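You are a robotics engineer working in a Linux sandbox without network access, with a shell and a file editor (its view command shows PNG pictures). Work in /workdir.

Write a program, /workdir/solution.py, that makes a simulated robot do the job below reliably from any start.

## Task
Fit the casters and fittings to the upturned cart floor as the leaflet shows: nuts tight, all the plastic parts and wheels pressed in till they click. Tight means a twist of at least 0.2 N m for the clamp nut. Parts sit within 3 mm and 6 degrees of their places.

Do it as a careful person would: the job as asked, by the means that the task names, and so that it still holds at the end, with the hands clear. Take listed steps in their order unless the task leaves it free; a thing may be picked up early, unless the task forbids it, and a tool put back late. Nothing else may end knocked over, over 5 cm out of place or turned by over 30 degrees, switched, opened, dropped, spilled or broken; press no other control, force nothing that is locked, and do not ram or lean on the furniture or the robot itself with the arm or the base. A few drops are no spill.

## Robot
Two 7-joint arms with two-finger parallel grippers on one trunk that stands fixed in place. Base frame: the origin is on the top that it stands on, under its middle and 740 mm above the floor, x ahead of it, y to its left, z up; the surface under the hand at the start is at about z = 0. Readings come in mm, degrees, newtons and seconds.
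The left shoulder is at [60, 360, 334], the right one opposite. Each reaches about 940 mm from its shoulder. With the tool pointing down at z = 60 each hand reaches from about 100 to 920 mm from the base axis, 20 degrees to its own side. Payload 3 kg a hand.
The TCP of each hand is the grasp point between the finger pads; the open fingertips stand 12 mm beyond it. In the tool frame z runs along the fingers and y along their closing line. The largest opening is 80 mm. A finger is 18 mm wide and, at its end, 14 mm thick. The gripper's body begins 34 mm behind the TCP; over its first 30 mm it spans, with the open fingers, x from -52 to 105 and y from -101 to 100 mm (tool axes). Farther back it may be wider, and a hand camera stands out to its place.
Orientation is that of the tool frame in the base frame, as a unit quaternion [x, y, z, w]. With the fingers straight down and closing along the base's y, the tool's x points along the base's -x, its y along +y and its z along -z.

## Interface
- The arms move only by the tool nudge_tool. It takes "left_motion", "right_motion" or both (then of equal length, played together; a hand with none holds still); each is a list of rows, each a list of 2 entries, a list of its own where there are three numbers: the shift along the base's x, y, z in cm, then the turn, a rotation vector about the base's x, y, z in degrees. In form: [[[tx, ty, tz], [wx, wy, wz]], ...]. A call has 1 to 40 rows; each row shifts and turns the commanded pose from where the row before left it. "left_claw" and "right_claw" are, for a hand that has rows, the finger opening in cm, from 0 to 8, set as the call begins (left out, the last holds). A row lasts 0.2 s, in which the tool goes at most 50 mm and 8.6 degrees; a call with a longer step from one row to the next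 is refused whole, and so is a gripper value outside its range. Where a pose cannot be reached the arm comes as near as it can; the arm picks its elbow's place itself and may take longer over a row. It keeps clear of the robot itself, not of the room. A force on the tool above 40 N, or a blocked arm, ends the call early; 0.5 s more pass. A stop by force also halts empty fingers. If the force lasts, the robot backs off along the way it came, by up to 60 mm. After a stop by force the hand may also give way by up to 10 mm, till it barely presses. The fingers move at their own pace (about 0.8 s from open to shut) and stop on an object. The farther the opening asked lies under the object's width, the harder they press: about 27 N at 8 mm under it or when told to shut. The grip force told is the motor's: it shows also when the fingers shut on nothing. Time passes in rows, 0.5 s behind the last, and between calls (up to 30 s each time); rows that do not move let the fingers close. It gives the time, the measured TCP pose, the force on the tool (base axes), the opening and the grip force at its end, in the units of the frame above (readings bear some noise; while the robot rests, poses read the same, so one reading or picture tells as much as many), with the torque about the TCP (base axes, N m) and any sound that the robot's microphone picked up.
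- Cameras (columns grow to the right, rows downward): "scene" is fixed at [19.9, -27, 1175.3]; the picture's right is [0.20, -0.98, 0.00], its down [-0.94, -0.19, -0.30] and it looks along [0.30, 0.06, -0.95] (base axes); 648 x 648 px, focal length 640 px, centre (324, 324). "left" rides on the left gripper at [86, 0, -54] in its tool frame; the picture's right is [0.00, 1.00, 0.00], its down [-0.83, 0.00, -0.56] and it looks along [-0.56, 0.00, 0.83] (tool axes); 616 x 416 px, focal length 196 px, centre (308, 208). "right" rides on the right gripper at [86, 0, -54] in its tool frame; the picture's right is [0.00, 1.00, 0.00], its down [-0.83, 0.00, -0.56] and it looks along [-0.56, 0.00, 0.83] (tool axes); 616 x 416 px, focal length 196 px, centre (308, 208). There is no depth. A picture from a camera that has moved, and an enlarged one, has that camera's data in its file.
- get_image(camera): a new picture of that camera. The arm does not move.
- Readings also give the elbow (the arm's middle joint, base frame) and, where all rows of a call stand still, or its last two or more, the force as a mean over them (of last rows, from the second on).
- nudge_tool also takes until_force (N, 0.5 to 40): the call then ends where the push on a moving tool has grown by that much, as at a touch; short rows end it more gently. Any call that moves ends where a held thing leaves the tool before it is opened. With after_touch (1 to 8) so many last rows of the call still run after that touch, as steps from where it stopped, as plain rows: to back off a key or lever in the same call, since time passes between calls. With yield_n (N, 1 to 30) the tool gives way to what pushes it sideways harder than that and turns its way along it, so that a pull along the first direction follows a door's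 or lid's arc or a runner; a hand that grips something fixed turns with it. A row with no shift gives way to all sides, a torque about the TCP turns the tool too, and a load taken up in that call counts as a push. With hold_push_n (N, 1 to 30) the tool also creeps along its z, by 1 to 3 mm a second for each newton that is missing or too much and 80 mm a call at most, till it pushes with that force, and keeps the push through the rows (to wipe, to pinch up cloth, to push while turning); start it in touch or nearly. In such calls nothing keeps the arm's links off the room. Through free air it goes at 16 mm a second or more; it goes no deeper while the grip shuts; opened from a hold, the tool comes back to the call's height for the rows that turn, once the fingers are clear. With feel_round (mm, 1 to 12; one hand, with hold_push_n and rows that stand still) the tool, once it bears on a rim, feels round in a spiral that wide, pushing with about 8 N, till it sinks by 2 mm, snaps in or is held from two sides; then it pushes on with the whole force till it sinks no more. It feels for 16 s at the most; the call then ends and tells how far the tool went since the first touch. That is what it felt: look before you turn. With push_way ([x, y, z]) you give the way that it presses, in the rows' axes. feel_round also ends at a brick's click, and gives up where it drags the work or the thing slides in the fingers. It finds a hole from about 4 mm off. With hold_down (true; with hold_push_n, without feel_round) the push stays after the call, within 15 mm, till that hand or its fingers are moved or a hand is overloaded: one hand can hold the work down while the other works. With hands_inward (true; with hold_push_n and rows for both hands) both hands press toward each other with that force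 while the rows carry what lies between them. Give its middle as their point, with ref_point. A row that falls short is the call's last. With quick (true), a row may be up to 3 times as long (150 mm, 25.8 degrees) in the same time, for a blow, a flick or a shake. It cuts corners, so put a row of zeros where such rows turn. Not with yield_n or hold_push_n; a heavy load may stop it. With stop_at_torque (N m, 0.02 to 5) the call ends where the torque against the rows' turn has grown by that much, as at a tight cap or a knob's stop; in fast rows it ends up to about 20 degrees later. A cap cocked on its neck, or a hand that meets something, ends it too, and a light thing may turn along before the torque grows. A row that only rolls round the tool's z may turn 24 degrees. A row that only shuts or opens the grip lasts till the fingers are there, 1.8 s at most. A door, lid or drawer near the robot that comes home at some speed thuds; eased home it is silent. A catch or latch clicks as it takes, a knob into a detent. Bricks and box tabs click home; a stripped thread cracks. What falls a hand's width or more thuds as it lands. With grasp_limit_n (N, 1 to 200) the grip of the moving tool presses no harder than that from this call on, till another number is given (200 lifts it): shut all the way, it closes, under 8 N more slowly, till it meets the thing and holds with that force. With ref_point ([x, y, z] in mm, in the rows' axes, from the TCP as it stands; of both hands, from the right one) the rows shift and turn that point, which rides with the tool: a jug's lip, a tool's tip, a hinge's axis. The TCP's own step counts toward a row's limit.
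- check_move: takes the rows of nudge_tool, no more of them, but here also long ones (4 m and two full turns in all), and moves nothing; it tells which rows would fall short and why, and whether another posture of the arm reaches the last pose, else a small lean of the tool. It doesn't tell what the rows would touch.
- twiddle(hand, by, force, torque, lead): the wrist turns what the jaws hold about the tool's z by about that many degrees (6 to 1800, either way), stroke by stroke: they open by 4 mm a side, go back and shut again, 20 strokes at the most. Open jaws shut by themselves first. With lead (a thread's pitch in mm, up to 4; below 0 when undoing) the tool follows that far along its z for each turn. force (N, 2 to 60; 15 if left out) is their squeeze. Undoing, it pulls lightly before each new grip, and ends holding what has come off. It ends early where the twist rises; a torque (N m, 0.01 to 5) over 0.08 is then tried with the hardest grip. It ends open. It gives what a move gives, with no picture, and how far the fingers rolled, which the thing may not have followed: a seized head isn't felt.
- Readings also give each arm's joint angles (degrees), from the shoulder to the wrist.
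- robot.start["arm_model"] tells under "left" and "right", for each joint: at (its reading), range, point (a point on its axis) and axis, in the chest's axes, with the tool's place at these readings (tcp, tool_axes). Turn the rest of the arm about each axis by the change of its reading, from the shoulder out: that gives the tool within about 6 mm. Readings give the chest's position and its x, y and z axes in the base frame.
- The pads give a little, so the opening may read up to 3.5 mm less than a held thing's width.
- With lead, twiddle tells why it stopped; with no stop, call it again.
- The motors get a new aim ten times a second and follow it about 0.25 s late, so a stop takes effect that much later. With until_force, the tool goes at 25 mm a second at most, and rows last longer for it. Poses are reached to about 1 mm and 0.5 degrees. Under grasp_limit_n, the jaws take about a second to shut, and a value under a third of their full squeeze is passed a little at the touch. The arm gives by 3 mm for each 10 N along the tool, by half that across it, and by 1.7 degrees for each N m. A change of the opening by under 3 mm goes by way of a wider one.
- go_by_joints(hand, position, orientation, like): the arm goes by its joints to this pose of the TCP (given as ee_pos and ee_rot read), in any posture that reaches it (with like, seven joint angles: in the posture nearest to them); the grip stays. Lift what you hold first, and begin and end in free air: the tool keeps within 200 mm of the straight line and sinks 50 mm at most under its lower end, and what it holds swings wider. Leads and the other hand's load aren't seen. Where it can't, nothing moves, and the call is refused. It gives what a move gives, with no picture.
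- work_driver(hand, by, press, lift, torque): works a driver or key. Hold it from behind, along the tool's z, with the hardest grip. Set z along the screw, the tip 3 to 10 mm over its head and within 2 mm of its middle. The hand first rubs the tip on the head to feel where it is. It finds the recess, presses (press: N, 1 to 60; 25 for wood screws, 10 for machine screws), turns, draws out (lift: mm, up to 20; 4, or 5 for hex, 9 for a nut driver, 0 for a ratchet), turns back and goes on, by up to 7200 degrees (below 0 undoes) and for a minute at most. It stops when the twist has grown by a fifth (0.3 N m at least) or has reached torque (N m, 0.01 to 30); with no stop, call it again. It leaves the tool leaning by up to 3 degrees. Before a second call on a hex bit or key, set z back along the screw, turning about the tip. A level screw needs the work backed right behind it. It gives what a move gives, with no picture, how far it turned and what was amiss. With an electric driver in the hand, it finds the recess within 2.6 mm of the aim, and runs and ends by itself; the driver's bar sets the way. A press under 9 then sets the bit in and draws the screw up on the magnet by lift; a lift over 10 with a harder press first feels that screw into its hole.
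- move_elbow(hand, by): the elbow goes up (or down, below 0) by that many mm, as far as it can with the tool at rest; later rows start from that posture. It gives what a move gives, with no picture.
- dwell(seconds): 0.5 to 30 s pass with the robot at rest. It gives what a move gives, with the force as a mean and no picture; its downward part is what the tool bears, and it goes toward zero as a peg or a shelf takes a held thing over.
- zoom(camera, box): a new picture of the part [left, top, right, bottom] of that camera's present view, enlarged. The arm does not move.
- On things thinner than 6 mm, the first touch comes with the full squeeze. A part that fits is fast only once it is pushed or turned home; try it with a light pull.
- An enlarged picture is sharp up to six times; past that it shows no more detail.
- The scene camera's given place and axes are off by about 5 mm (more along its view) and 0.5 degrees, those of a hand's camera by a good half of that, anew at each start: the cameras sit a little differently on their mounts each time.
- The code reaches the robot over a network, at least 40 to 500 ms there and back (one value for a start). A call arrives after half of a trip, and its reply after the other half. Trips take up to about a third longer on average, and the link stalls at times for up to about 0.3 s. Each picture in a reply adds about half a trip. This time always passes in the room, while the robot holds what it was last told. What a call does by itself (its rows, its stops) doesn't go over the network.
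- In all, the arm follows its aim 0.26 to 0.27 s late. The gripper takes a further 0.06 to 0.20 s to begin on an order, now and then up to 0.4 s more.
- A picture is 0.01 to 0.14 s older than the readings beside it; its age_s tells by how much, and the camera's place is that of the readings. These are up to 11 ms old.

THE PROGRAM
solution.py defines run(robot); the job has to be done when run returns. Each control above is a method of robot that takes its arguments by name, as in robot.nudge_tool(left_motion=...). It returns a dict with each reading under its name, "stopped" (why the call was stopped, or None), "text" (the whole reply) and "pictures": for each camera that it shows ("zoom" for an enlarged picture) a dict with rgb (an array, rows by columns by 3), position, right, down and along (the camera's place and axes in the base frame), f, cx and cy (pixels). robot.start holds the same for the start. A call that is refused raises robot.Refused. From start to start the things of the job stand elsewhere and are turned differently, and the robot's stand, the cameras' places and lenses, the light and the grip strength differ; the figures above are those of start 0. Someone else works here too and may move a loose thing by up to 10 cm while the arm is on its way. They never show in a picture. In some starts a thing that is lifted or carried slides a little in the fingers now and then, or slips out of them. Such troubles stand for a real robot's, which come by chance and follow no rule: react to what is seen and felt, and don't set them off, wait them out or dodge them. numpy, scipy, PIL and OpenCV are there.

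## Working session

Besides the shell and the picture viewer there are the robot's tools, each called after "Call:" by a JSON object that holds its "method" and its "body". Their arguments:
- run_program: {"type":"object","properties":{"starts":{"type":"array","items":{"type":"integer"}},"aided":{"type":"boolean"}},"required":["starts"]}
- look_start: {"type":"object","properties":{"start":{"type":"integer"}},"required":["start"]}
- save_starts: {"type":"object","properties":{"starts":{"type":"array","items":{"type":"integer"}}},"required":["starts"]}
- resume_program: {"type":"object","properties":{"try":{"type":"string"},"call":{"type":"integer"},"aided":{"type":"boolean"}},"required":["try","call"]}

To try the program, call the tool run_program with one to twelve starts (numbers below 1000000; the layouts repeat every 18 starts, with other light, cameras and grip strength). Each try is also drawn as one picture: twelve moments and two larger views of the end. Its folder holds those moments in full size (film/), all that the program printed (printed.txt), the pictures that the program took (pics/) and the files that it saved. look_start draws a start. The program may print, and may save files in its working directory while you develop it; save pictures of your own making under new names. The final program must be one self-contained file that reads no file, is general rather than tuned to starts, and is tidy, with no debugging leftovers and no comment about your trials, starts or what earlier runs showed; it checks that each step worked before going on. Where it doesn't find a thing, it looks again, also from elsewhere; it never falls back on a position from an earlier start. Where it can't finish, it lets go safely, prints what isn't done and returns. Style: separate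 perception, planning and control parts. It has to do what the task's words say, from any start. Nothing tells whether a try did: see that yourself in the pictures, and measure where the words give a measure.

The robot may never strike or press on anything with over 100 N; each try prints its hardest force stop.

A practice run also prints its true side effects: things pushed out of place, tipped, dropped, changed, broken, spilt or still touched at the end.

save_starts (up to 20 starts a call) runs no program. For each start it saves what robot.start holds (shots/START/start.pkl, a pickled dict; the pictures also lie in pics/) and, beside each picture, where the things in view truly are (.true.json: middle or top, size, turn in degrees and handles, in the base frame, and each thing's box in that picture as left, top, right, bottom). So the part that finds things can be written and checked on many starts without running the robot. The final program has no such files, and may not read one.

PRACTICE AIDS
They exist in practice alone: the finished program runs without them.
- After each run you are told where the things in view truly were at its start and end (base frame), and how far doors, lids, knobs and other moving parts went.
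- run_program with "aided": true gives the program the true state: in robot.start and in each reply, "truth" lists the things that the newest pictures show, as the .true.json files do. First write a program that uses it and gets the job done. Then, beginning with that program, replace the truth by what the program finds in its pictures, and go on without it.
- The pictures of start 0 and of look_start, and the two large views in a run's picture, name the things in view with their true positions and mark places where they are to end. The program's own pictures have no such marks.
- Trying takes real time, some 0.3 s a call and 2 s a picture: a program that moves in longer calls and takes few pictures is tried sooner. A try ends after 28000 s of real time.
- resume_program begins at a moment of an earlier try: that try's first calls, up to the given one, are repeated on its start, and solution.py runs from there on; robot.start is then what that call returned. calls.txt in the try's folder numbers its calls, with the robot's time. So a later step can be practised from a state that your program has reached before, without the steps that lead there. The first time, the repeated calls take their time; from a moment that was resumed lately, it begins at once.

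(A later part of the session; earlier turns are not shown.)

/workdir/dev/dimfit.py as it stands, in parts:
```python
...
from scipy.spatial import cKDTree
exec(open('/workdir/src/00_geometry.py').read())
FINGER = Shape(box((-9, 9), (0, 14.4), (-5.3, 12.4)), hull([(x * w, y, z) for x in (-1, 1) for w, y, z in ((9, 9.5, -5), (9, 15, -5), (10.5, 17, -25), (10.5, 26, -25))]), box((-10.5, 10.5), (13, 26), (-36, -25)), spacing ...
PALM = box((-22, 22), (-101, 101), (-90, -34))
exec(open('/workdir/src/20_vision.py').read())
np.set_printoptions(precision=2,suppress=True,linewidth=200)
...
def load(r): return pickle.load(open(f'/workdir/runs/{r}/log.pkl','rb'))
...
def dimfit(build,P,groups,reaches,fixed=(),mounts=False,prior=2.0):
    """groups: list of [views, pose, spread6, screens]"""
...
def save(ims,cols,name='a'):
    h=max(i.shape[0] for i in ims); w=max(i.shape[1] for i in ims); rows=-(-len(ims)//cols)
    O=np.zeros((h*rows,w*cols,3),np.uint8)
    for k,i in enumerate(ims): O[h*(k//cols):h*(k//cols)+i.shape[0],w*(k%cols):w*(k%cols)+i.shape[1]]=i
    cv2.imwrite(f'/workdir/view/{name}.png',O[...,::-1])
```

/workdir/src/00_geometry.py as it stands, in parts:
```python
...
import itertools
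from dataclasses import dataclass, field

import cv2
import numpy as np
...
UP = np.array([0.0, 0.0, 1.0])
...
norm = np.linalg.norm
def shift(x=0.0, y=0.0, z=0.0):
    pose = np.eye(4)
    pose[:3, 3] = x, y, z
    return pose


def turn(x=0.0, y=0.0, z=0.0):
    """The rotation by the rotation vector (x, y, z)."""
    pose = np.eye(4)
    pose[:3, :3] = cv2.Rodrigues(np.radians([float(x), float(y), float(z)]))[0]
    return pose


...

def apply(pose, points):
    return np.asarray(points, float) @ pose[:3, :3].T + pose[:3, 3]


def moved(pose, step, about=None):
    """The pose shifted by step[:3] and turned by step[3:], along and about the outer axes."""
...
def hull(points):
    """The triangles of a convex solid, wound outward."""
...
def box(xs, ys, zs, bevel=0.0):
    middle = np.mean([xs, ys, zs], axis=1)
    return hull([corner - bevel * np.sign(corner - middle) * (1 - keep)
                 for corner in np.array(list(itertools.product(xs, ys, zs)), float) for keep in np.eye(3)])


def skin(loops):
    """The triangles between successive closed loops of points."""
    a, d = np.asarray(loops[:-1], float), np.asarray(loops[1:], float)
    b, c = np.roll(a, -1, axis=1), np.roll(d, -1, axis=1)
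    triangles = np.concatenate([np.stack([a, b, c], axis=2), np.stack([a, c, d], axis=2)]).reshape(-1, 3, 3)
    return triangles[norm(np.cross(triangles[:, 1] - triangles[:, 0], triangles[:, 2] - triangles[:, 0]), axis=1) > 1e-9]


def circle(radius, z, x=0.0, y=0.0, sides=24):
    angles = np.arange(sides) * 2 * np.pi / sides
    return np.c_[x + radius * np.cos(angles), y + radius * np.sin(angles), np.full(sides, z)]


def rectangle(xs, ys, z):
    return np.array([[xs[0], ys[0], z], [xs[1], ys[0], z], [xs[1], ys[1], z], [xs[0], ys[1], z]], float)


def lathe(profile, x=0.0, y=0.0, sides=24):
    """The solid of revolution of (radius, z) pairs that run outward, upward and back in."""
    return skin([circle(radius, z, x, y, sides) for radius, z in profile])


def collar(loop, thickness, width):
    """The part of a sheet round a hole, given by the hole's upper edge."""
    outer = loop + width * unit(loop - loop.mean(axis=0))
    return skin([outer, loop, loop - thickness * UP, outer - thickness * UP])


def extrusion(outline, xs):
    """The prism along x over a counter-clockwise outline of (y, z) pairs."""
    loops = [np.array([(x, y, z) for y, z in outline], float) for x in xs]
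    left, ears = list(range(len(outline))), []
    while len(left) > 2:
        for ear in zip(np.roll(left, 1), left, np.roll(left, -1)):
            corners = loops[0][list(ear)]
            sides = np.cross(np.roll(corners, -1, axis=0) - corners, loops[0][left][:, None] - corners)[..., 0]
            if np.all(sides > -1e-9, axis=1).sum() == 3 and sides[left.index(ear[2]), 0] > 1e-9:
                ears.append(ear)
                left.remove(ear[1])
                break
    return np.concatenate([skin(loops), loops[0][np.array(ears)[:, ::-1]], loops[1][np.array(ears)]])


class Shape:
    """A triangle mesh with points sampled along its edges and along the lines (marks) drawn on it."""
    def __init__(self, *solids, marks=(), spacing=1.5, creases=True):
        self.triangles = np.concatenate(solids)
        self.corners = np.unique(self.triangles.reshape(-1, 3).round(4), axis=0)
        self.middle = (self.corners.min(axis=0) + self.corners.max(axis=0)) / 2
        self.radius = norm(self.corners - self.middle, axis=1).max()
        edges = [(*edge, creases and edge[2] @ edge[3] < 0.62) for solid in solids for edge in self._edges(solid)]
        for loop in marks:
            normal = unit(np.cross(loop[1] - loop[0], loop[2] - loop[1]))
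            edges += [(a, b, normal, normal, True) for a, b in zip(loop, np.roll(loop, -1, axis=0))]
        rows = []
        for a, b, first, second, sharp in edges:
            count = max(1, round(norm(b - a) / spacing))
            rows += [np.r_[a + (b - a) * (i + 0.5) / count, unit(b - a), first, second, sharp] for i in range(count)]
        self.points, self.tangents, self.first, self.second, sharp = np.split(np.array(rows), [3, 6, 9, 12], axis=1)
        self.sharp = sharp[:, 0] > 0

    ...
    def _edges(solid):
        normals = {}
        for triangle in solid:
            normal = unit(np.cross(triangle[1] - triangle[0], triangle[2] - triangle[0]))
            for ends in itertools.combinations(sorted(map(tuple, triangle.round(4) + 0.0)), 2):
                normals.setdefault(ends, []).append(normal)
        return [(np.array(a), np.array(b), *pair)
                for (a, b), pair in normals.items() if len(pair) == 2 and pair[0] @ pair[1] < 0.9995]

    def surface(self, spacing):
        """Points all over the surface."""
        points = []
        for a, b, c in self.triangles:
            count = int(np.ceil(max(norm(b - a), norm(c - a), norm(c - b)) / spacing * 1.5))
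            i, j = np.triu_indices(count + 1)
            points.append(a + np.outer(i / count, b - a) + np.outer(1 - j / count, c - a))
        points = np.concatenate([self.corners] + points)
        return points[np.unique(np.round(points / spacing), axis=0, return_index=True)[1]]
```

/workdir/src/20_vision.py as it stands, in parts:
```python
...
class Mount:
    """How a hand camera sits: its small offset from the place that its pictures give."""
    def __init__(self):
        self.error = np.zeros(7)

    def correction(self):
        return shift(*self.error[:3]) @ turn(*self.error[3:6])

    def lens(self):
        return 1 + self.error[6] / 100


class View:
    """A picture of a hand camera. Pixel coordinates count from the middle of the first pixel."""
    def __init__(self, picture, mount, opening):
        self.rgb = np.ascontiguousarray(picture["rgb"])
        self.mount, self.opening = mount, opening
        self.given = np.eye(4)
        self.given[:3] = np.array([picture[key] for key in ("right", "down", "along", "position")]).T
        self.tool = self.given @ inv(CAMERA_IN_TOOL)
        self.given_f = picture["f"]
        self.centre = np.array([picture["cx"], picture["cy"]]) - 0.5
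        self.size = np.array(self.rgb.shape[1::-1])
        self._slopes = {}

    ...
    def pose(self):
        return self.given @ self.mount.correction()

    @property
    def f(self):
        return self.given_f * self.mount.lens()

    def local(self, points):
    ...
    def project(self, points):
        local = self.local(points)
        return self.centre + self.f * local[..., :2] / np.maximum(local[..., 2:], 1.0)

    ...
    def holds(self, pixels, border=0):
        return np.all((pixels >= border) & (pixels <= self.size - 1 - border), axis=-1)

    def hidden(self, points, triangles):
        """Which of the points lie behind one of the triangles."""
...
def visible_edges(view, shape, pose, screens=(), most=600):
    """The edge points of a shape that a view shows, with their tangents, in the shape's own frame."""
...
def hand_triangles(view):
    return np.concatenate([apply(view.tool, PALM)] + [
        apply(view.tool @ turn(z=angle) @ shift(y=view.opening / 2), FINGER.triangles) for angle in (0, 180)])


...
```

View /workdir/view/a.png

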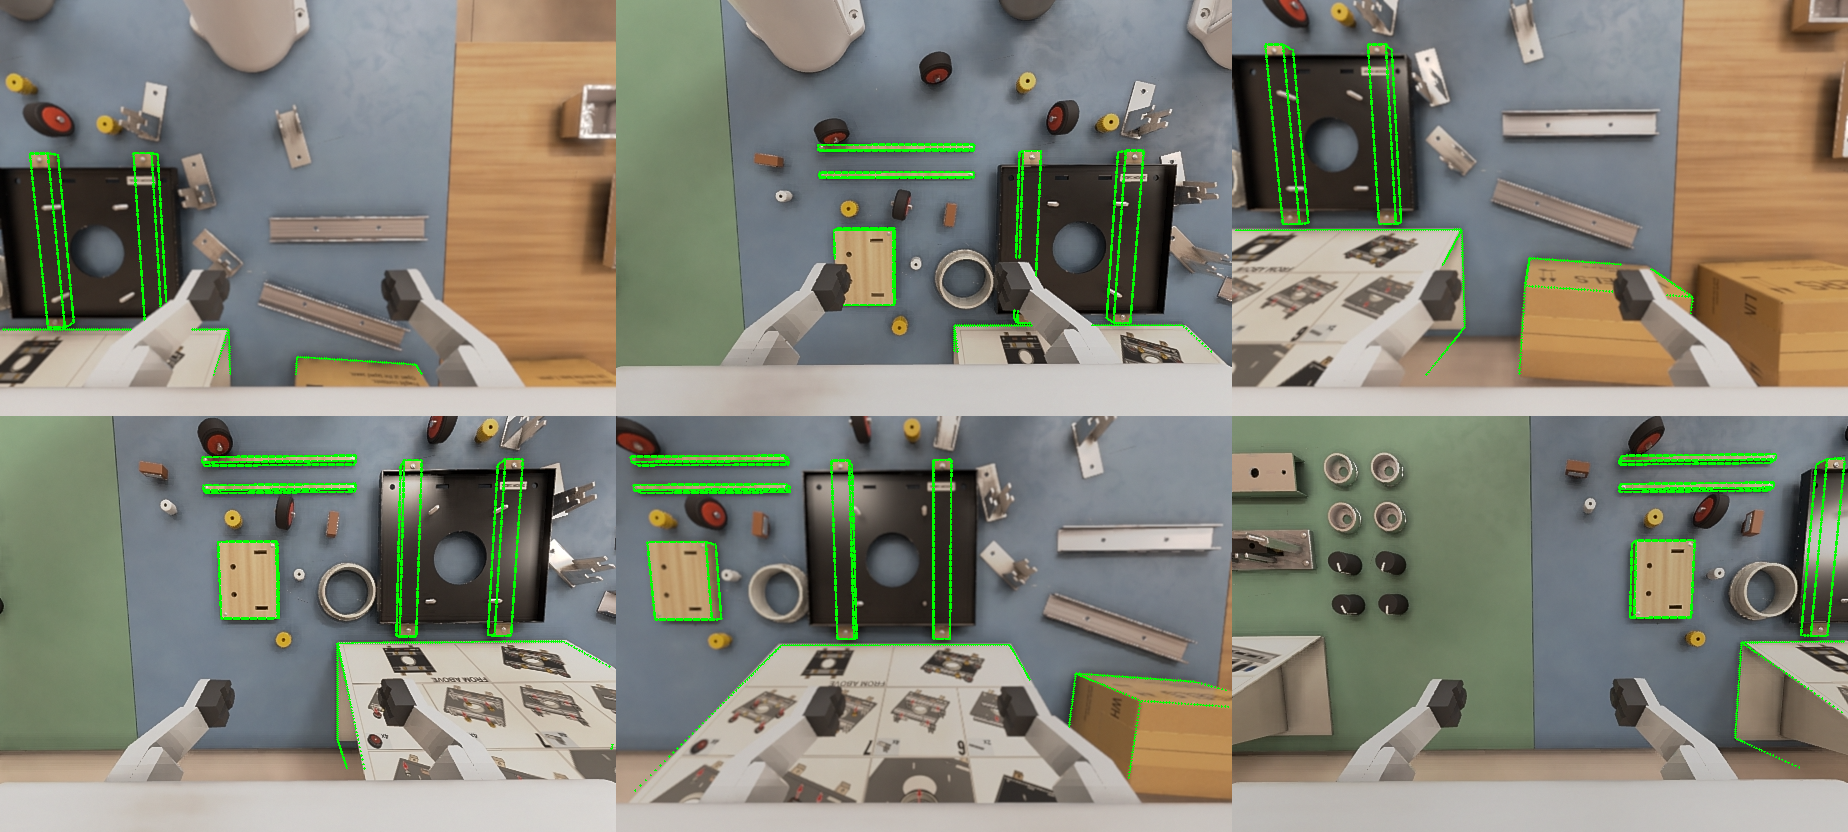

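```bash
cd /workdir && cat > dev/c1.py <<'E'
exec(open('dev/dimfit.py').read())
import glob
D={}
tabs=[]
for s in range(18):
    L=pickle.load(open(glob.glob(f'runs/00[89]_start{s}/log.pkl')[0],'rb')); T=L[-1]
    for p in L[:-1]:
        v=View(p,Mount(),80); im=v.rgb.astype('f4')+4; lg=np.log(im); u=lg[...,0]-lg[...,2]; w=lg[...,1]-(lg[...,0]+lg[...,2])/2; l=lg.mean(2)
        m=(u<-.08)&(l>3.8); m[330:]=0; t=np.array([np.median(u[m]),np.median(w[m]),np.median(l[m])]); tabs.append(t)
        F=np.dstack([u,w,l])
        D.setdefault('table',[]).extend((F[m][::400]).tolist())
        for th in T:
            k=th['name'].split()[-1]; c=np.array(th['centre'],float); P=shift(c[0],c[1],0)@turn(z=th['yaw'])
            if th.get('tilt'): continue
            pts={'nut':circle(8,22,sides=6),'bush':circle(6,24,sides=6),'catch':[[-8,0,25],[0,0,25],[8,0,25]],'wheel':[[0,0,49],[0,8,47],[0,-8,47]],'ring':circle(43,28,sides=8),'fork':[[0,-15,2.5],[8,-20,2.5],[-8,-20,2.5],[0,-8,2.5]],'rail':[[x,0,2] for x in (-110,-80,-20,20,80,110)]}.get(k)
            if pts is None: continue
            X=apply(P,pts); px=v.project(X)
            if norm(X[0,:2]-v.pose[:2,3])<250 and v.holds(px,2).all() and not v.hidden(X,hand_triangles(v)).any():
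                D.setdefault(k,[]).extend(F[px[:,1].round().astype(int),px[:,0].round().astype(int)].tolist())
print(np.percentile(tabs,[0,5,50,95,100],axis=0))
im=np.full((700,1500,3),255,np.uint8); col=dict(table=(80,120,200),nut=(220,200,0),bush=(255,0,255),catch=(200,80,0),wheel=(0,0,0),ring=(255,0,0),fork=(0,160,0),rail=(0,220,220))
for k,v in D.items():
    v=np.array(v); print(k,len(v),np.percentile(v,[2,10,50,90,98],axis=0).T.tolist().__class__ and np.percentile(v,[2,10,50,90,98],axis=0).T.round(2).tolist())
    for a in v: cv2.circle(im,(int(200+a[0]*220),int(400-a[1]*500)),1,col[k],-1); cv2.circle(im,(int(950+a[0]*220),int(680-(a[2]-2.8)*230)),1,col[k],-1)
save([im],1)
E
python dev/c1.py
```

```text
[[-0.23 -0.03  4.29]
 [-0.22 -0.03  4.4 ]
 [-0.17 -0.01  4.66]
 [-0.1   0.02  4.9 ]
 [-0.1   0.03  5.03]]
table 30145 [[-0.25, -0.23, -0.17, -0.11, -0.09], [-0.04, -0.03, -0.01, 0.01, 0.03], [4.05, 4.33, 4.67, 4.94, 5.08]]
rail 408 [[0.0, 0.06, 0.15, 0.22, 0.26], [-0.05, -0.04, -0.03, -0.0, 0.01], [4.35, 4.55, 4.88, 5.24, 5.36]]
fork 480 [[0.0, 0.03, 0.19, 0.28, 0.34], [-0.04, -0.03, -0.01, 0.01, 0.02], [3.88, 4.65, 5.0, 5.37, 5.46]]
ring 328 [[-0.09, 0.04, 0.15, 0.25, 0.33], [-0.03, -0.02, 0.0, 0.01, 0.04], [4.11, 4.43, 5.03, 5.31, 5.39]]
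catch 168 [[0.53, 0.63, 0.85, 0.95, 1.0], [-0.08, -0.06, -0.02, 0.0, 0.02], [4.07, 4.23, 4.41, 4.64, 4.77]]
bush 408 [[-0.08, 0.01, 0.09, 0.2, 0.23], [-0.03, -0.02, -0.0, 0.01, 0.01], [4.35, 4.69, 5.18, 5.39, 5.47]]
nut 786 [[0.62, 0.9, 1.29, 1.62, 1.79], [0.12, 0.22, 0.38, 0.52, 0.58], [4.35, 4.46, 4.69, 4.97, 5.13]]
wheel 132 [[0.05, 0.08, 0.17, 0.27, 0.34], [-0.07, -0.06, -0.04, -0.02, 0.01], [3.3, 3.51, 3.88, 4.15, 4.28]]
```

View /workdir/view/a.png

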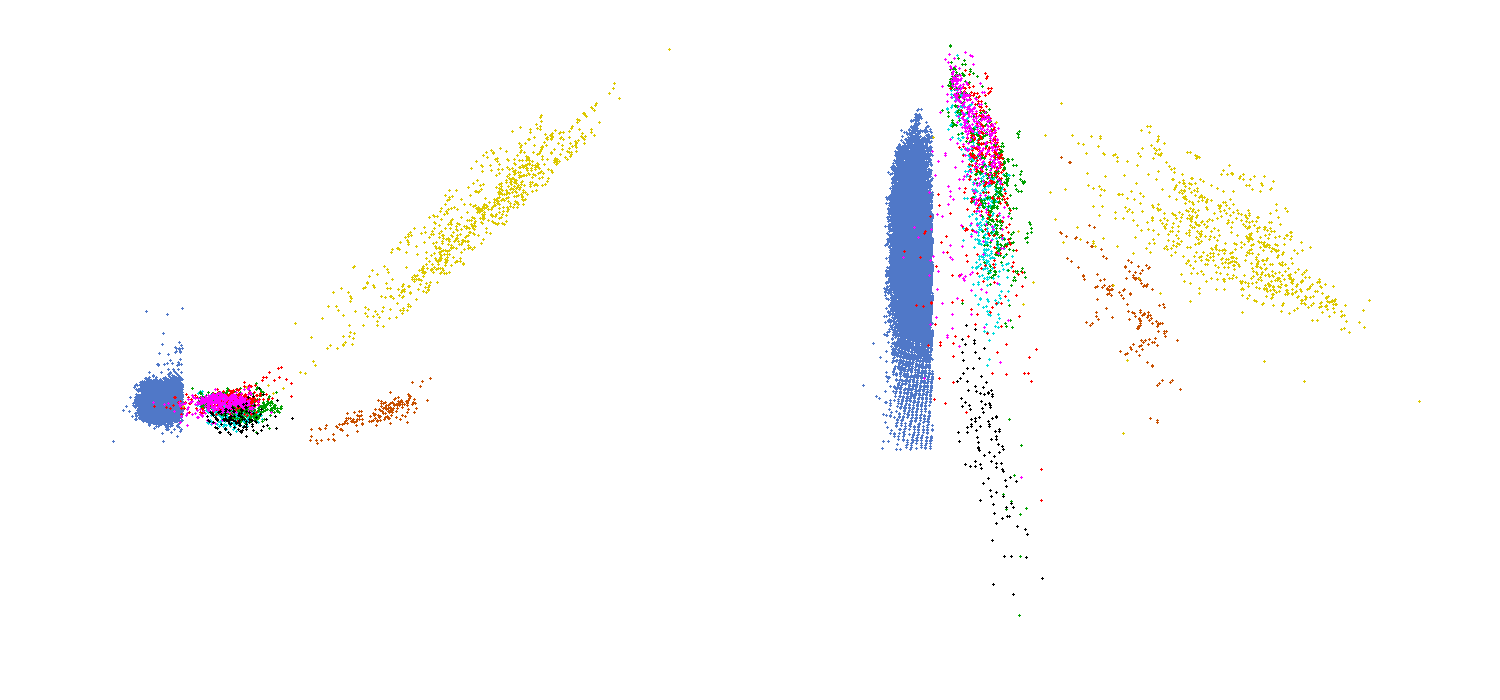

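```bash
cd /workdir && python - <<'E'
s=open('src/00_geometry.py').read()
a=s.index('def collar'); b=s.index('def extrusion')
s=s[:a]+s[b:]
s=s.replace('''def apply(pose, points):
    return np.asarray(points, float) @ pose[:3, :3].T + pose[:3, 3]
''','''def apply(pose, points):
    """The points carried by a pose, or by each of an array of poses."""
    return np.asarray(points, float) @ pose[..., :3, :3].swapaxes(-1, -2) + (
        pose[:3, 3] if pose.ndim == 2 else pose[..., None, :3, 3])
''')
a=s.index('    def surface(')
s=s[:a]+'''

def surface(triangles, spacing):
    """Points all over the triangles."""
    points = []
    for a, b, c in triangles:
        count = int(np.ceil(max(norm(b - a), norm(c - a), norm(c - b)) / spacing * 1.5))
        i, j = np.triu_indices(count + 1)
        points.append(a + np.outer(i / count, b - a) + np.outer(1 - j / count, c - a))
    points = np.concatenate([triangles.reshape(-1, 3)] + points)
    return points[np.unique(np.round(points / spacing), axis=0, return_index=True)[1]]

'''
s=s.replace("< 0.9995]\n\n\n\ndef","< 0.9995]\n\n\ndef")
s=s.replace('''        edges = [(*edge''','''        self.skin = surface(self.triangles, max(3.0, self.radius / 8))
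        edges = [(*edge''')
open('src/00_geometry.py','w').write(s)
E
cat > src/10_models.py <<'E'

# ======================================================================================================
# Models of the hand, the work and the parts. A part's frame has z up as the part is fitted.
# ======================================================================================================

FINGER_TIP, PAD_HALF_WIDTH, PAD_ROOT = 12.4, 8.7, -5.1
FINGER = np.concatenate([
    hull([(side * x, y, z) for side in (-1, 1) for y in (0, 14.2)
          for x, z in ((PAD_HALF_WIDTH, PAD_ROOT), (PAD_HALF_WIDTH, 10.2), (6.5, FINGER_TIP))]),
    hull([(side * x, y, z) for side in (-1, 1)
          for x, y, z in ((9, 8, -5), (9, 15, -5), (10.5, 14, -25), (10.5, 26, -25), (10.5, 14, -34), (10.5, 26, -34))])])
FINGER_STRIPE = Shape(box((-PAD_HALF_WIDTH, PAD_HALF_WIDTH), (9.15, 14.2), (PAD_ROOT, 10.2)), spacing=0.5, creases=True)
PALM = box((-22, 22), (-101, 101), (-100, -34))
HAND_BODY = np.concatenate([
    PALM, box((-52, 0), (-18, 18), (-100, -45.6)), lathe([(48, -260), (48, -100)], sides=12),
    hull([(x, y, z) for y in (-14, 14) for x, z in ((95.5, -47.5), (109, -68), (91, -100), (22, -100), (22, -70), (76, -60))])])

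FLOOR_TOP, FLOOR_UNDERSIDE, RIM_TOP, STUD_TOP = 17.0, 14.0, 27.0, 37.0
FLOOR_XS, FLOOR_YS, HOLE_RADIUS, DOOR_LINE = (-137.1, 110.3), (-140.0, 140.0), 45.7, -118.1
STUDS = [(x, y) for x in (75.0, -75.0) for y in (55.0, -55.0)]
SLOTS = [(DOOR_LINE, y) for y in (36.0, -36.0)]
PIVOT_HOLES = [(DOOR_LINE, y) for y in (120.0, -120.0)]
RAIL_SHEET, FORK_SHEET, FORK_HOLE, FORK_PRONGS, AXLE_HEIGHT = 2.0, 2.5, -31.0, 24.0, 31.5


def floor_face():
    corners = rectangle(FLOOR_XS, FLOOR_YS, FLOOR_TOP)
    border = np.concatenate([np.linspace(a, b, 12, endpoint=False) for a, b in zip(corners, np.roll(corners, -1, axis=0))])
    hole = np.roll(circle(HOLE_RADIUS, FLOOR_TOP, sides=48), -30, axis=0)
    plate = skin([border, hole, hole - 0.8 * UP, hole * [1.2, 1.2, 1] - 0.8 * UP])
    studs = [lathe([(3.15, FLOOR_TOP), (3.15, STUD_TOP - 1.6), (1.6, STUD_TOP), (0, STUD_TOP)], x, y, 16) for x, y in STUDS]
    marks = ([rectangle((x - 3.3, x + 3.3), (y - 11.4, y + 11.4), FLOOR_TOP - 0.3) for x, y in SLOTS]
             + [circle(4.8, FLOOR_TOP - 0.3, x, y) for x, y in PIVOT_HOLES]
             + [rectangle((-124.5, -111.7), (60.6, 105.5), FLOOR_TOP + 0.1)])
    return Shape(plate, *studs, marks=marks, creases=False)


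FLOOR_FACE = floor_face()
FLOOR_RIM = Shape(skin([rectangle(np.add(FLOOR_XS, (inset, -inset)), np.add(FLOOR_YS, (inset, -inset)), z)
                        for inset, z in ((0, FLOOR_TOP - 2), (0, RIM_TOP), (2, RIM_TOP), (2, FLOOR_TOP))]),
                  spacing=4, creases=False)
BATTENS = np.concatenate([box((-163, 137), (y - 15, y + 15), (0, FLOOR_UNDERSIDE)) for y in (-85, 85)])


@dataclass
class Hold:
    """A way to pinch a part: across axis, with the pads somewhere on the patch (points of the middle plane)."""
    patch: np.ndarray
    axis: np.ndarray
    width: float
    cost: float = 0.0


def holds_across(yaws, width, along, heights, across=0.0, cost=0.0):
    """Holds that close along the part's y turned by each yaw; the patch spans along and heights."""
    patch = np.array([(x, across, z) for x in np.arange(along[0], along[1] + 0.1, 1.5)
                      for z in np.arange(heights[0], heights[1] + 0.1)])
    return [Hold(apply(turn(z=yaw), patch), turn(z=yaw)[:3, 1], width, cost) for yaw in yaws]


@dataclass(eq=False)
class Kind:
    name: str
    shape: Shape
    colour: str
    count: int = 1
    symmetry: int = 2                                # like turns about z; 0 for a round thing
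    tilts: tuple = ((0, 0, 0),)                      # the ways in which it can lie, upright first
    holds: list = field(default_factory=list)
    balance: tuple = (0.0, 0.0, 0.0)                 # centre of mass

    def __post_init__(self):
        self.rests = [shift(*-apply(turn(*tilt), self.shape.middle)[:2], -apply(turn(*tilt), self.shape.corners)[:, 2].min())
                      @ turn(*tilt) for tilt in self.tilts]

    def like_turns(self):
        return [turn(z=yaw) for yaw in np.arange(0, 360, 360 / (self.symmetry or 24))]

    def rest_of(self, pose):
        """The index of the way of lying that is nearest to a pose."""
        return int(np.argmax([max((pose @ like)[2, :3] @ rest[2, :3] for like in self.like_turns()) for rest in self.rests]))


@dataclass(eq=False)
class Thing:
    kind: Kind
    pose: np.ndarray
    fitted: bool = False

    @property
    def middle(self):
        return apply(self.pose, self.kind.shape.middle)

    @property
    def triangles(self):
        return apply(self.pose, self.kind.shape.triangles)


def fork_shape():
    half = [(18, FORK_SHEET), (13, 39.8), (6.4, 39.8), (4.3, 36.5), (4.3, 27.5)]
    outline = [(FORK_PRONGS + y, z) for y, z in half + [(-y, z) for y, z in half[::-1]]]
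    return Shape(box((-17, 17), (-45, 45), (0, FORK_SHEET)), extrusion(outline, (-15, -12)), extrusion(outline, (12, 15)),
                 marks=[circle(3.75, FORK_SHEET + 0.02, 0, FORK_HOLE)], spacing=1.0)


def wheel_shape():
    half = [(0, 16.8), (4, 16.8), (4, 10.7), (17.1, 10.7), (17.1, 10.4), (22.4, 10.4), (24.9, 8)]
    return Shape(apply(turn(y=90), lathe([(radius, -z) for radius, z in half] + half[::-1], sides=32)), spacing=1.0)


ALL_ROUND = range(0, 180, 15)
RING = Kind("ring", Shape(lathe([(41, 0), (44.8, 0), (44.8, 8), (50.8, 8), (50.8, 11), (44.8, 11), (44.8, 28), (41, 28),
                                 (41, 0)], sides=48)),
            "pale", 1, 0, ((0, 0, 0), (180, 0, 0)), holds_across(range(0, 360, 15), 4, (0, 0), (13, 28), 43), (0, 0, 13))
CATCH = Kind("door catch", Shape(box((-18.9, 18.9), (-7.8, 7.8), (10, 24.7), 0.55), box((-10.9, 10.9), (-2.75, 2.75), (3, 10)),
                                 box((-9.3, 9.3), (-1.7, 1.7), (0, 3)), box((-14, 14), (-8.2, 8.2), (13.3, 21)), spacing=0.7),
             "brown", 2, 2, ((0, 0, 0), (90, 0, 0), (0, 90, 0), (180, 0, 0)),
             holds_across([0], 16, (-12, 12), (11, 24)) + holds_across([90], 38, (-6, 6), (11, 24)), (0, 0, 16))
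BUSH = Kind("pivot bush", Shape(lathe([(0, 0), (3.7, 0), (4.6, 2), (4.6, 10), (8.2, 10), (9, 10.8), (9, 22.8), (8, 23.8), (0, 23.8)]),
                                marks=[circle(3, 23.85)], spacing=0.7),
            "pale", 2, 0, ((0, 0, 0), (90, 0, 0), (180, 0, 0)), holds_across(ALL_ROUND, 18, (0, 0), (11, 23)), (0, 0, 15))
RAIL = Kind("axle rail", Shape(extrusion([(-20, 0), (20, 0), (20, 13.8), (18, 13.8), (18, RAIL_SHEET), (-18, RAIL_SHEET),
                                          (-18, 13.8), (-20, 13.8)], (-134, 134)),
                               marks=[circle(3.75, RAIL_SHEET + 0.02, x) for x in (-55, 55)]),
            "pale", 2, 2, ((0, 0, 0), (90, 0, 0), (180, 0, 0)),
            holds_across([0], 40, (-51, 51), (1, 13)) + holds_across([0, 180], 2, (-51, 51), (3, 13), 19, cost=15), (0, 0, 4))
FORK = Kind("caster fork", fork_shape(), "pale", 4, 1, ((0, 0, 0), (0, 87, 0), (0, -87, 0), (-147, 0, 0)),
            holds_across([90], 30, (10, 37), (5, 35)), (0, 11, 10))
NUT = Kind("clamp nut", Shape(lathe([(3.4, 0), (8, 0), (8, 10), (12.9, 10), (12.9, 21.4), (12.6, 21.7), (3.4, 21.7), (3.4, 0)]),
                              spacing=0.7),
           "yellow", 4, 0, ((0, 0, 0), (90, 0, 0), (180, 0, 0)), holds_across(ALL_ROUND, 26, (0, 0), (10, 22)), (0, 0, 13))
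WHEEL = Kind("wheel", wheel_shape(), "tyre", 4, 2, ((0, 0, 0), (0, 71, 0)))
PARTS = (RAIL, RING, FORK, WHEEL, NUT, CATCH, BUSH)

LEAFLET = Kind("leaflet", Shape(skin([rectangle((z * 0.525, 188 - z * 0.19), (-210, 210), z) for z in np.linspace(0, 262, 27)]),
                                spacing=5), "pale")
CARTON = Kind("carton", Shape(box((-80, 80), (-110, 110), (0, 110)), spacing=4), "wood")
BLOCK = Kind("block", Shape(box((-66.2, 66.2), (-50.1, 50.1), (0, 16)), spacing=2), "wood")
STRIPS = Kind("strips", Shape(*[box((x - 4.2, x + 4.2), (-131.6, 131.6), (0, 8)) for x in (-23, 23)], spacing=2), "wood")

E
cat > dev/c2.py <<'E'
import time; t=time.time()
exec(open('src/00_geometry.py').read()); exec(open('src/10_models.py').read())
print(time.time()-t)
for k in PARTS+(LEAFLET,CARTON,BLOCK,STRIPS): print(k.name,len(k.shape.triangles),len(k.shape.points),len(k.shape.skin))
# stable rests from hull
for k in PARTS:
    H=ConvexHull(k.shape.corners); c=np.array(k.balance,float); N={}
    for eq,si in zip(H.equations,H.simplices):
        p=c-(eq[:3]@c+eq[3])*eq[:3]; T=H.points[si]; w=np.linalg.lstsq(np.r_[T.T,[np.ones(3)]],np.r_[p,1],rcond=None)[0]
        if w.min()>-1e-6: N[(round(abs(eq[0]),2) if k.symmetry else 0,round(eq[1],2) if k.symmetry and k is not WHEEL else 0,round(eq[2],2) if k is not WHEEL else 0)]=round(-(eq[:3]@c+eq[3]),1)
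    print(k.name,{tuple(map(float,a)):float(b) for a,b in N.items()},[(-r[2,:3]).round(2).tolist() for r in k.rests])
E
python dev/c2.py
```

```text
1.2649829387664795
axle rail 28 1654 85
ring 768 3312 508
caster fork 84 1232 173
wheel 768 2240 730
clamp nut 336 2040 352
door catch 80 1396 524
pivot bush 336 1272 210
leaflet 208 208 318
carton 12 492 434
block 12 496 330
strips 24 1120 68
axle rail {(0.0, -0.0, -1.0): 4.0, (0.0, -1.0, 0.0): 20.0, (1.0, -0.0, -0.0): 134.0, (0.0, 1.0, -0.0): 20.0, (0.0, -0.0, 1.0): 9.8} [[-0.0, -0.0, -1.0], [-0.0, -1.0, -0.0], [-0.0, -0.0, 1.0]]
ring {(0.0, 0.0, 1.0): 15.0, (0.0, 0.0, -1.0): 13.0} [[-0.0, -0.0, -1.0], [-0.0, -0.0, 1.0]]
caster fork {(0.0, -0.0, -1.0): 10.0, (0.0, -0.0, 1.0): 29.8, (0.0, -0.55, 0.83): 24.8, (1.0, 0.0, 0.05): 16.6, (0.0, 0.98, 0.21): 31.7} [[-0.0, -0.0, -1.0], [1.0, -0.0, -0.05], [-1.0, -0.0, -0.05], [-0.0, 0.54, 0.84]]
wheel {(0.94, 0.0, 0.0): 17.2, (0.0, 0.0, 0.0): 24.8, (1.0, 0.0, 0.0): 16.8} [[-0.0, -0.0, -1.0], [0.95, -0.0, -0.33]]
clamp nut {(0.0, 0.0, -0.44): 12.8, (0.0, 0.0, -0.0): 12.8, (0.0, 0.0, 1.0): 8.7, (0.0, 0.0, -1.0): 13.0} [[-0.0, -0.0, -1.0], [-0.0, -1.0, -0.0], [-0.0, -0.0, 1.0]]
door catch {(0.74, 0.0, -0.67): 17.6, (1.0, 0.0, 0.0): 18.9, (0.0, -0.0, 1.0): 8.7, (0.0, 1.0, 0.0): 8.2, (0.0, -0.0, -1.0): 16.0, (0.0, -1.0, 0.0): 8.2} [[-0.0, -0.0, -1.0], [-0.0, -1.0, -0.0], [1.0, -0.0, -0.0], [-0.0, -0.0, 1.0]]
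pivot bush {(0.0, 0.0, -0.44): 9.9, (0.0, 0.0, 0.7): 11.8, (0.0, 0.0, -0.0): 8.9, (0.0, 0.0, -1.0): 15.0, (0.0, 0.0, 1.0): 8.8} [[-0.0, -0.0, -1.0], [-0.0, -1.0, -0.0], [-0.0, -0.0, 1.0]]
```

```bash
cd /workdir && python - <<'E'
s=open('src/10_models.py').read()
a=s.index('@dataclass(eq=False)\nclass Kind'); b=s.index('@dataclass(eq=False)\nclass Thing')
s=s[:a]+'''@dataclass(eq=False)
class Kind:
    name: str
    shape: Shape
    colour: str
    count: int = 1
    yaws: tuple = (0, 180)                           # the turns about z that leave it alike
    tilts: tuple = ((0, 0, 0),)                      # the ways in which it can lie; it is fitted in the first
    holds: list = field(default_factory=list)
    balance: tuple = (0.0, 0.0, 0.0)                 # the centre of mass
    reversible: bool = False                         # alike when turned over

    def __post_init__(self):
        self.likes = np.array([turn(z=yaw) @ turn(x=flip) for yaw in self.yaws for flip in (0, 180)[:1 + self.reversible]])
        self.rests = []
        for tilt in self.tilts:
            x, y, _ = apply(turn(*tilt), self.shape.middle)
            self.rests.append(shift(-x, -y, -apply(turn(*tilt), self.shape.corners)[:, 2].min()) @ turn(*tilt))

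    def period(self, rest):
        """The least turn about the vertical after which it looks the same."""
        return next(yaw for yaw in (15, 180, 360)
                    if np.abs(rest @ self.likes - turn(z=yaw) @ rest)[:, :3, :3].max(axis=(1, 2)).min() < 0.01)

    def lie(self, pose):
        """The index of the way of lying that is nearest to a pose."""
        return int(np.argmax([((pose @ self.likes)[:, 2, :3] @ rest[2, :3]).max() for rest in self.rests]))


'''+s[b:]
a=s.index('def wheel_shape'); b=s.index('PARTS =')
s=s[:a]+'''def wheel_shape():
    half = [(0, 16.8), (4, 16.8), (4, 10.7), (17.1, 10.7), (17.1, 10.4), (22.4, 10.4), (24.9, 8)]
    return Shape(lathe([(radius, -z) for radius, z in half] + half[::-1], sides=32), spacing=1.0)


ROUND = tuple(range(0, 360, 15))
RING = Kind("ring", Shape(lathe([(41, 0), (44.8, 0), (44.8, 8), (50.8, 8), (50.8, 11), (44.8, 11), (44.8, 28), (41, 28),
                                 (41, 0)], sides=48)),
            "pale", 1, ROUND, ((0, 0, 0), (180, 0, 0)), holds_across(ROUND, 4, (-6, 6), (13, 28), 43), (0, 0, 13))
CATCH = Kind("door catch", Shape(box((-18.9, 18.9), (-7.8, 7.8), (10, 24.7), 0.55), box((-10.9, 10.9), (-2.75, 2.75), (3, 10)),
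                                 box((-9.3, 9.3), (-1.7, 1.7), (0, 3)), box((-14, 14), (-8.2, 8.2), (13.3, 21)), spacing=0.7),
             "brown", 2, (0, 180), ((0, 0, 0), (0, 48, 0), (90, 0, 0), (0, 90, 0), (180, 0, 0)),
             holds_across([0], 16, (-12, 12), (11, 24)) + holds_across([90], 38, (-6, 6), (11, 24)), (0, 0, 16))
BUSH = Kind("pivot bush", Shape(lathe([(0, 0), (3.7, 0), (4.6, 2), (4.6, 10), (8.2, 10), (9, 10.8), (9, 22.8), (8, 23.8), (0, 23.8)]),
                                marks=[circle(3, 23.85)], spacing=0.7),
            "pale", 2, ROUND, ((0, 0, 0), (64, 0, 0), (90, 0, 0), (180, 0, 0)),
            holds_across(ROUND[:12], 18, (0, 0), (11, 23)), (0, 0, 15))
RAIL = Kind("axle rail", Shape(extrusion([(-20, 0), (20, 0), (20, 13.8), (18, 13.8), (18, RAIL_SHEET), (-18, RAIL_SHEET),
                                          (-18, 13.8), (-20, 13.8)], (-134, 134)),
                               marks=[circle(3.75, RAIL_SHEET + 0.02, x) for x in (-55, 55)]),
            "pale", 2, (0, 180), ((0, 0, 0),),
            [hold for x in (0, -25, 25, -40, 40) for hold in holds_across([0], 40, (x - 9, x + 9), (1, 13))
             + holds_across([0, 180], 2, (x - 9, x + 9), (3, 13), 19, cost=10)], (0, 0, 4))
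FORK = Kind("caster fork", fork_shape(), "pale", 4, (0,), ((0, 0, 0), (0, 87, 0), (0, -87, 0), (-147, 0, 0), (180, 0, 0)),
            holds_across([90], 30, (11, 32), (12, 34)), (0, 11, 10))
NUT = Kind("clamp nut", Shape(lathe([(3.4, 0), (8, 0), (8, 10), (12.9, 10), (12.9, 21.4), (12.6, 21.7), (3.4, 21.7), (3.4, 0)]),
                              spacing=0.7),
           "yellow", 4, ROUND, ((0, 0, 0), (64, 0, 0), (90, 0, 0), (180, 0, 0)),
           holds_across(ROUND[:12], 26, (0, 0), (10, 22)), (0, 0, 13))
WHEEL = Kind("wheel", wheel_shape(), "tyre", 4, ROUND, ((90, 0, 0), (19, 0, 0), (0, 0, 0)),
             [Hold(np.concatenate([circle(radius, 0, sides=60) for radius in range(10, 23, 2)]), UP, 21)]
             + holds_across(ROUND[:12], 50, (0, 0), (-8, 8), cost=15), reversible=True)
'''+s[b:]
open('src/10_models.py','w').write(s)

s=open('src/20_vision.py').read()
s=s.replace('''        self.error = np.zeros(7)

    def correction(self):
        return shift(*self.error[:3]) @ turn(*self.error[3:6])

    def lens(self):
        return 1 + self.error[6] / 100
''','''        self.error = np.zeros(6)
        self.correction = np.eye(4)
        self.table_colour = np.array([-0.17, 0.0, 4.7])

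    def set(self, error):
        self.error = np.array(error)
        self.correction = shift(*error[:3]) @ turn(*error[3:])


def ramp(values, zero, one):
    return np.clip((values - zero) / (one - zero), 0, 1)


def colour_classes(rgb, mount):
    """How well (0 to 1) each pixel suits each class of colour. The blue of the table serves as the reference."""
    red, green, blue = cv2.split(np.log(cv2.GaussianBlur(rgb, (0, 0), 0.7).astype(np.float32) + 4))
    channels = [red - blue, green - (red + blue) / 2, (red + green + blue) / 3]
    blueish = (channels[0] < -0.04) & (np.abs(channels[1]) < 0.07) & (channels[2] > 4)
    if blueish.mean() > 0.04:
        mount.table_colour = np.array([np.median(channel[blueish][::7]) for channel in channels])
    warm, lime, light = (channel - np.float32(usual) for channel, usual in zip(channels, mount.table_colour))
    tinted, grey = ramp(warm, 0.07, 0.17), ramp(np.abs(lime), 0.11, 0.07)
    black = tinted * ramp(light, -0.2, -0.5) * ramp(warm, 0.85, 0.65)
    hue = lime / np.maximum(warm, 0.3)
    return {
        "table": (1 - tinted) * grey * ramp(light, 0.6, 0.45),
        "pale": np.maximum(tinted, ramp(light, 0.45, 0.6)) * grey * ramp(warm, 0.68, 0.55) * ramp(light, -0.55, -0.3),
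        "black": black,
        "tyre": np.maximum(black, ramp(warm, 0.4, 0.6) * ramp(hue, -0.11, -0.17)),
        "brown": ramp(warm, 0.5, 0.7) * ramp(hue, -0.17, -0.11) * ramp(hue, 0.07, 0.03),
        "wood": ramp(warm, 0.4, 0.55) * ramp(hue, 0.02, 0.06) * ramp(hue, 0.22, 0.17),
        "yellow": ramp(warm, 0.6, 0.85) * ramp(hue, 0.15, 0.21)}
''')
s=s.replace('''        self.given_f = picture["f"]''','''        self.f = picture["f"]''')
s=s.replace('''self.mount.correction()

    @property
    def f(self):
        return self.given_f * self.mount.lens()
''','''self.mount.correction

    @cached_property
    def colours(self):
        return colour_classes(self.rgb, self.mount)
''')
s=s.replace("FINGER.triangles) for","FINGER) for")
open('src/20_vision.py','w').write(s)
s=open('src/00_geometry.py').read()
s=s.replace("from dataclasses import dataclass, field\n","from dataclasses import dataclass, field\nfrom functools import cached_property\n")
open('src/00_geometry.py','w').write(s)
E
cat > dev/lib.py <<'E'
import pickle,sys,glob,time,os
for _f in sorted(glob.glob('/workdir/src/*.py')): exec(compile(open(_f).read(),_f,'exec'))
np.set_printoptions(precision=2,suppress=True,linewidth=200)
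def load(r): return pickle.load(open(glob.glob(f'/workdir/runs/{r}/log.pkl')[0],'rb'))
def overlay(v,items,k=1,im=None):
    im=cv2.resize(v.rgb if im is None else im,None,fx=k,fy=k,interpolation=cv2.INTER_CUBIC)
    for S,pose in items:
        pts,_=visible_edges(v,S,pose,(),int(500*k))
        for p in (v.project(apply(pose,pts))+.5)*k-.5: cv2.circle(im,tuple((p*8).round().astype(int)),5,(0,255,0),-1,shift=3)
    return im
def save(ims,cols,name='a'):
    h=max(i.shape[0] for i in ims); w=max(i.shape[1] for i in ims); rows=-(-len(ims)//cols)
    O=np.zeros((h*rows,w*cols,3),np.uint8)
    for k,i in enumerate(ims): O[h*(k//cols):h*(k//cols)+i.shape[0],w*(k%cols):w*(k%cols)+i.shape[1]]=i
    cv2.imwrite(f'/workdir/view/{name}.png',O[...,::-1])
def classes(v):
    col=dict(table=(40,70,160),pale=(255,255,255),black=(70,70,70),tyre=(120,0,60),brown=(255,90,0),wood=(0,170,0),yellow=(255,255,0))
    return np.clip(sum(v.colours[k][...,None]*np.array(c) for k,c in col.items()),0,255).astype(np.uint8)
E
cat > dev/c3.py <<'E'
exec(open('dev/lib.py').read())
ims=[]
for s,i in ((3,1),(8,0),(9,7),(14,6),(17,1),(11,3)):
    v=View(load(f'00[89]_start{s}')[i],Mount(),80); ims+=[v.rgb,classes(v)]
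save(ims,4)
E
python dev/c3.py
```

```text
(no output)
```

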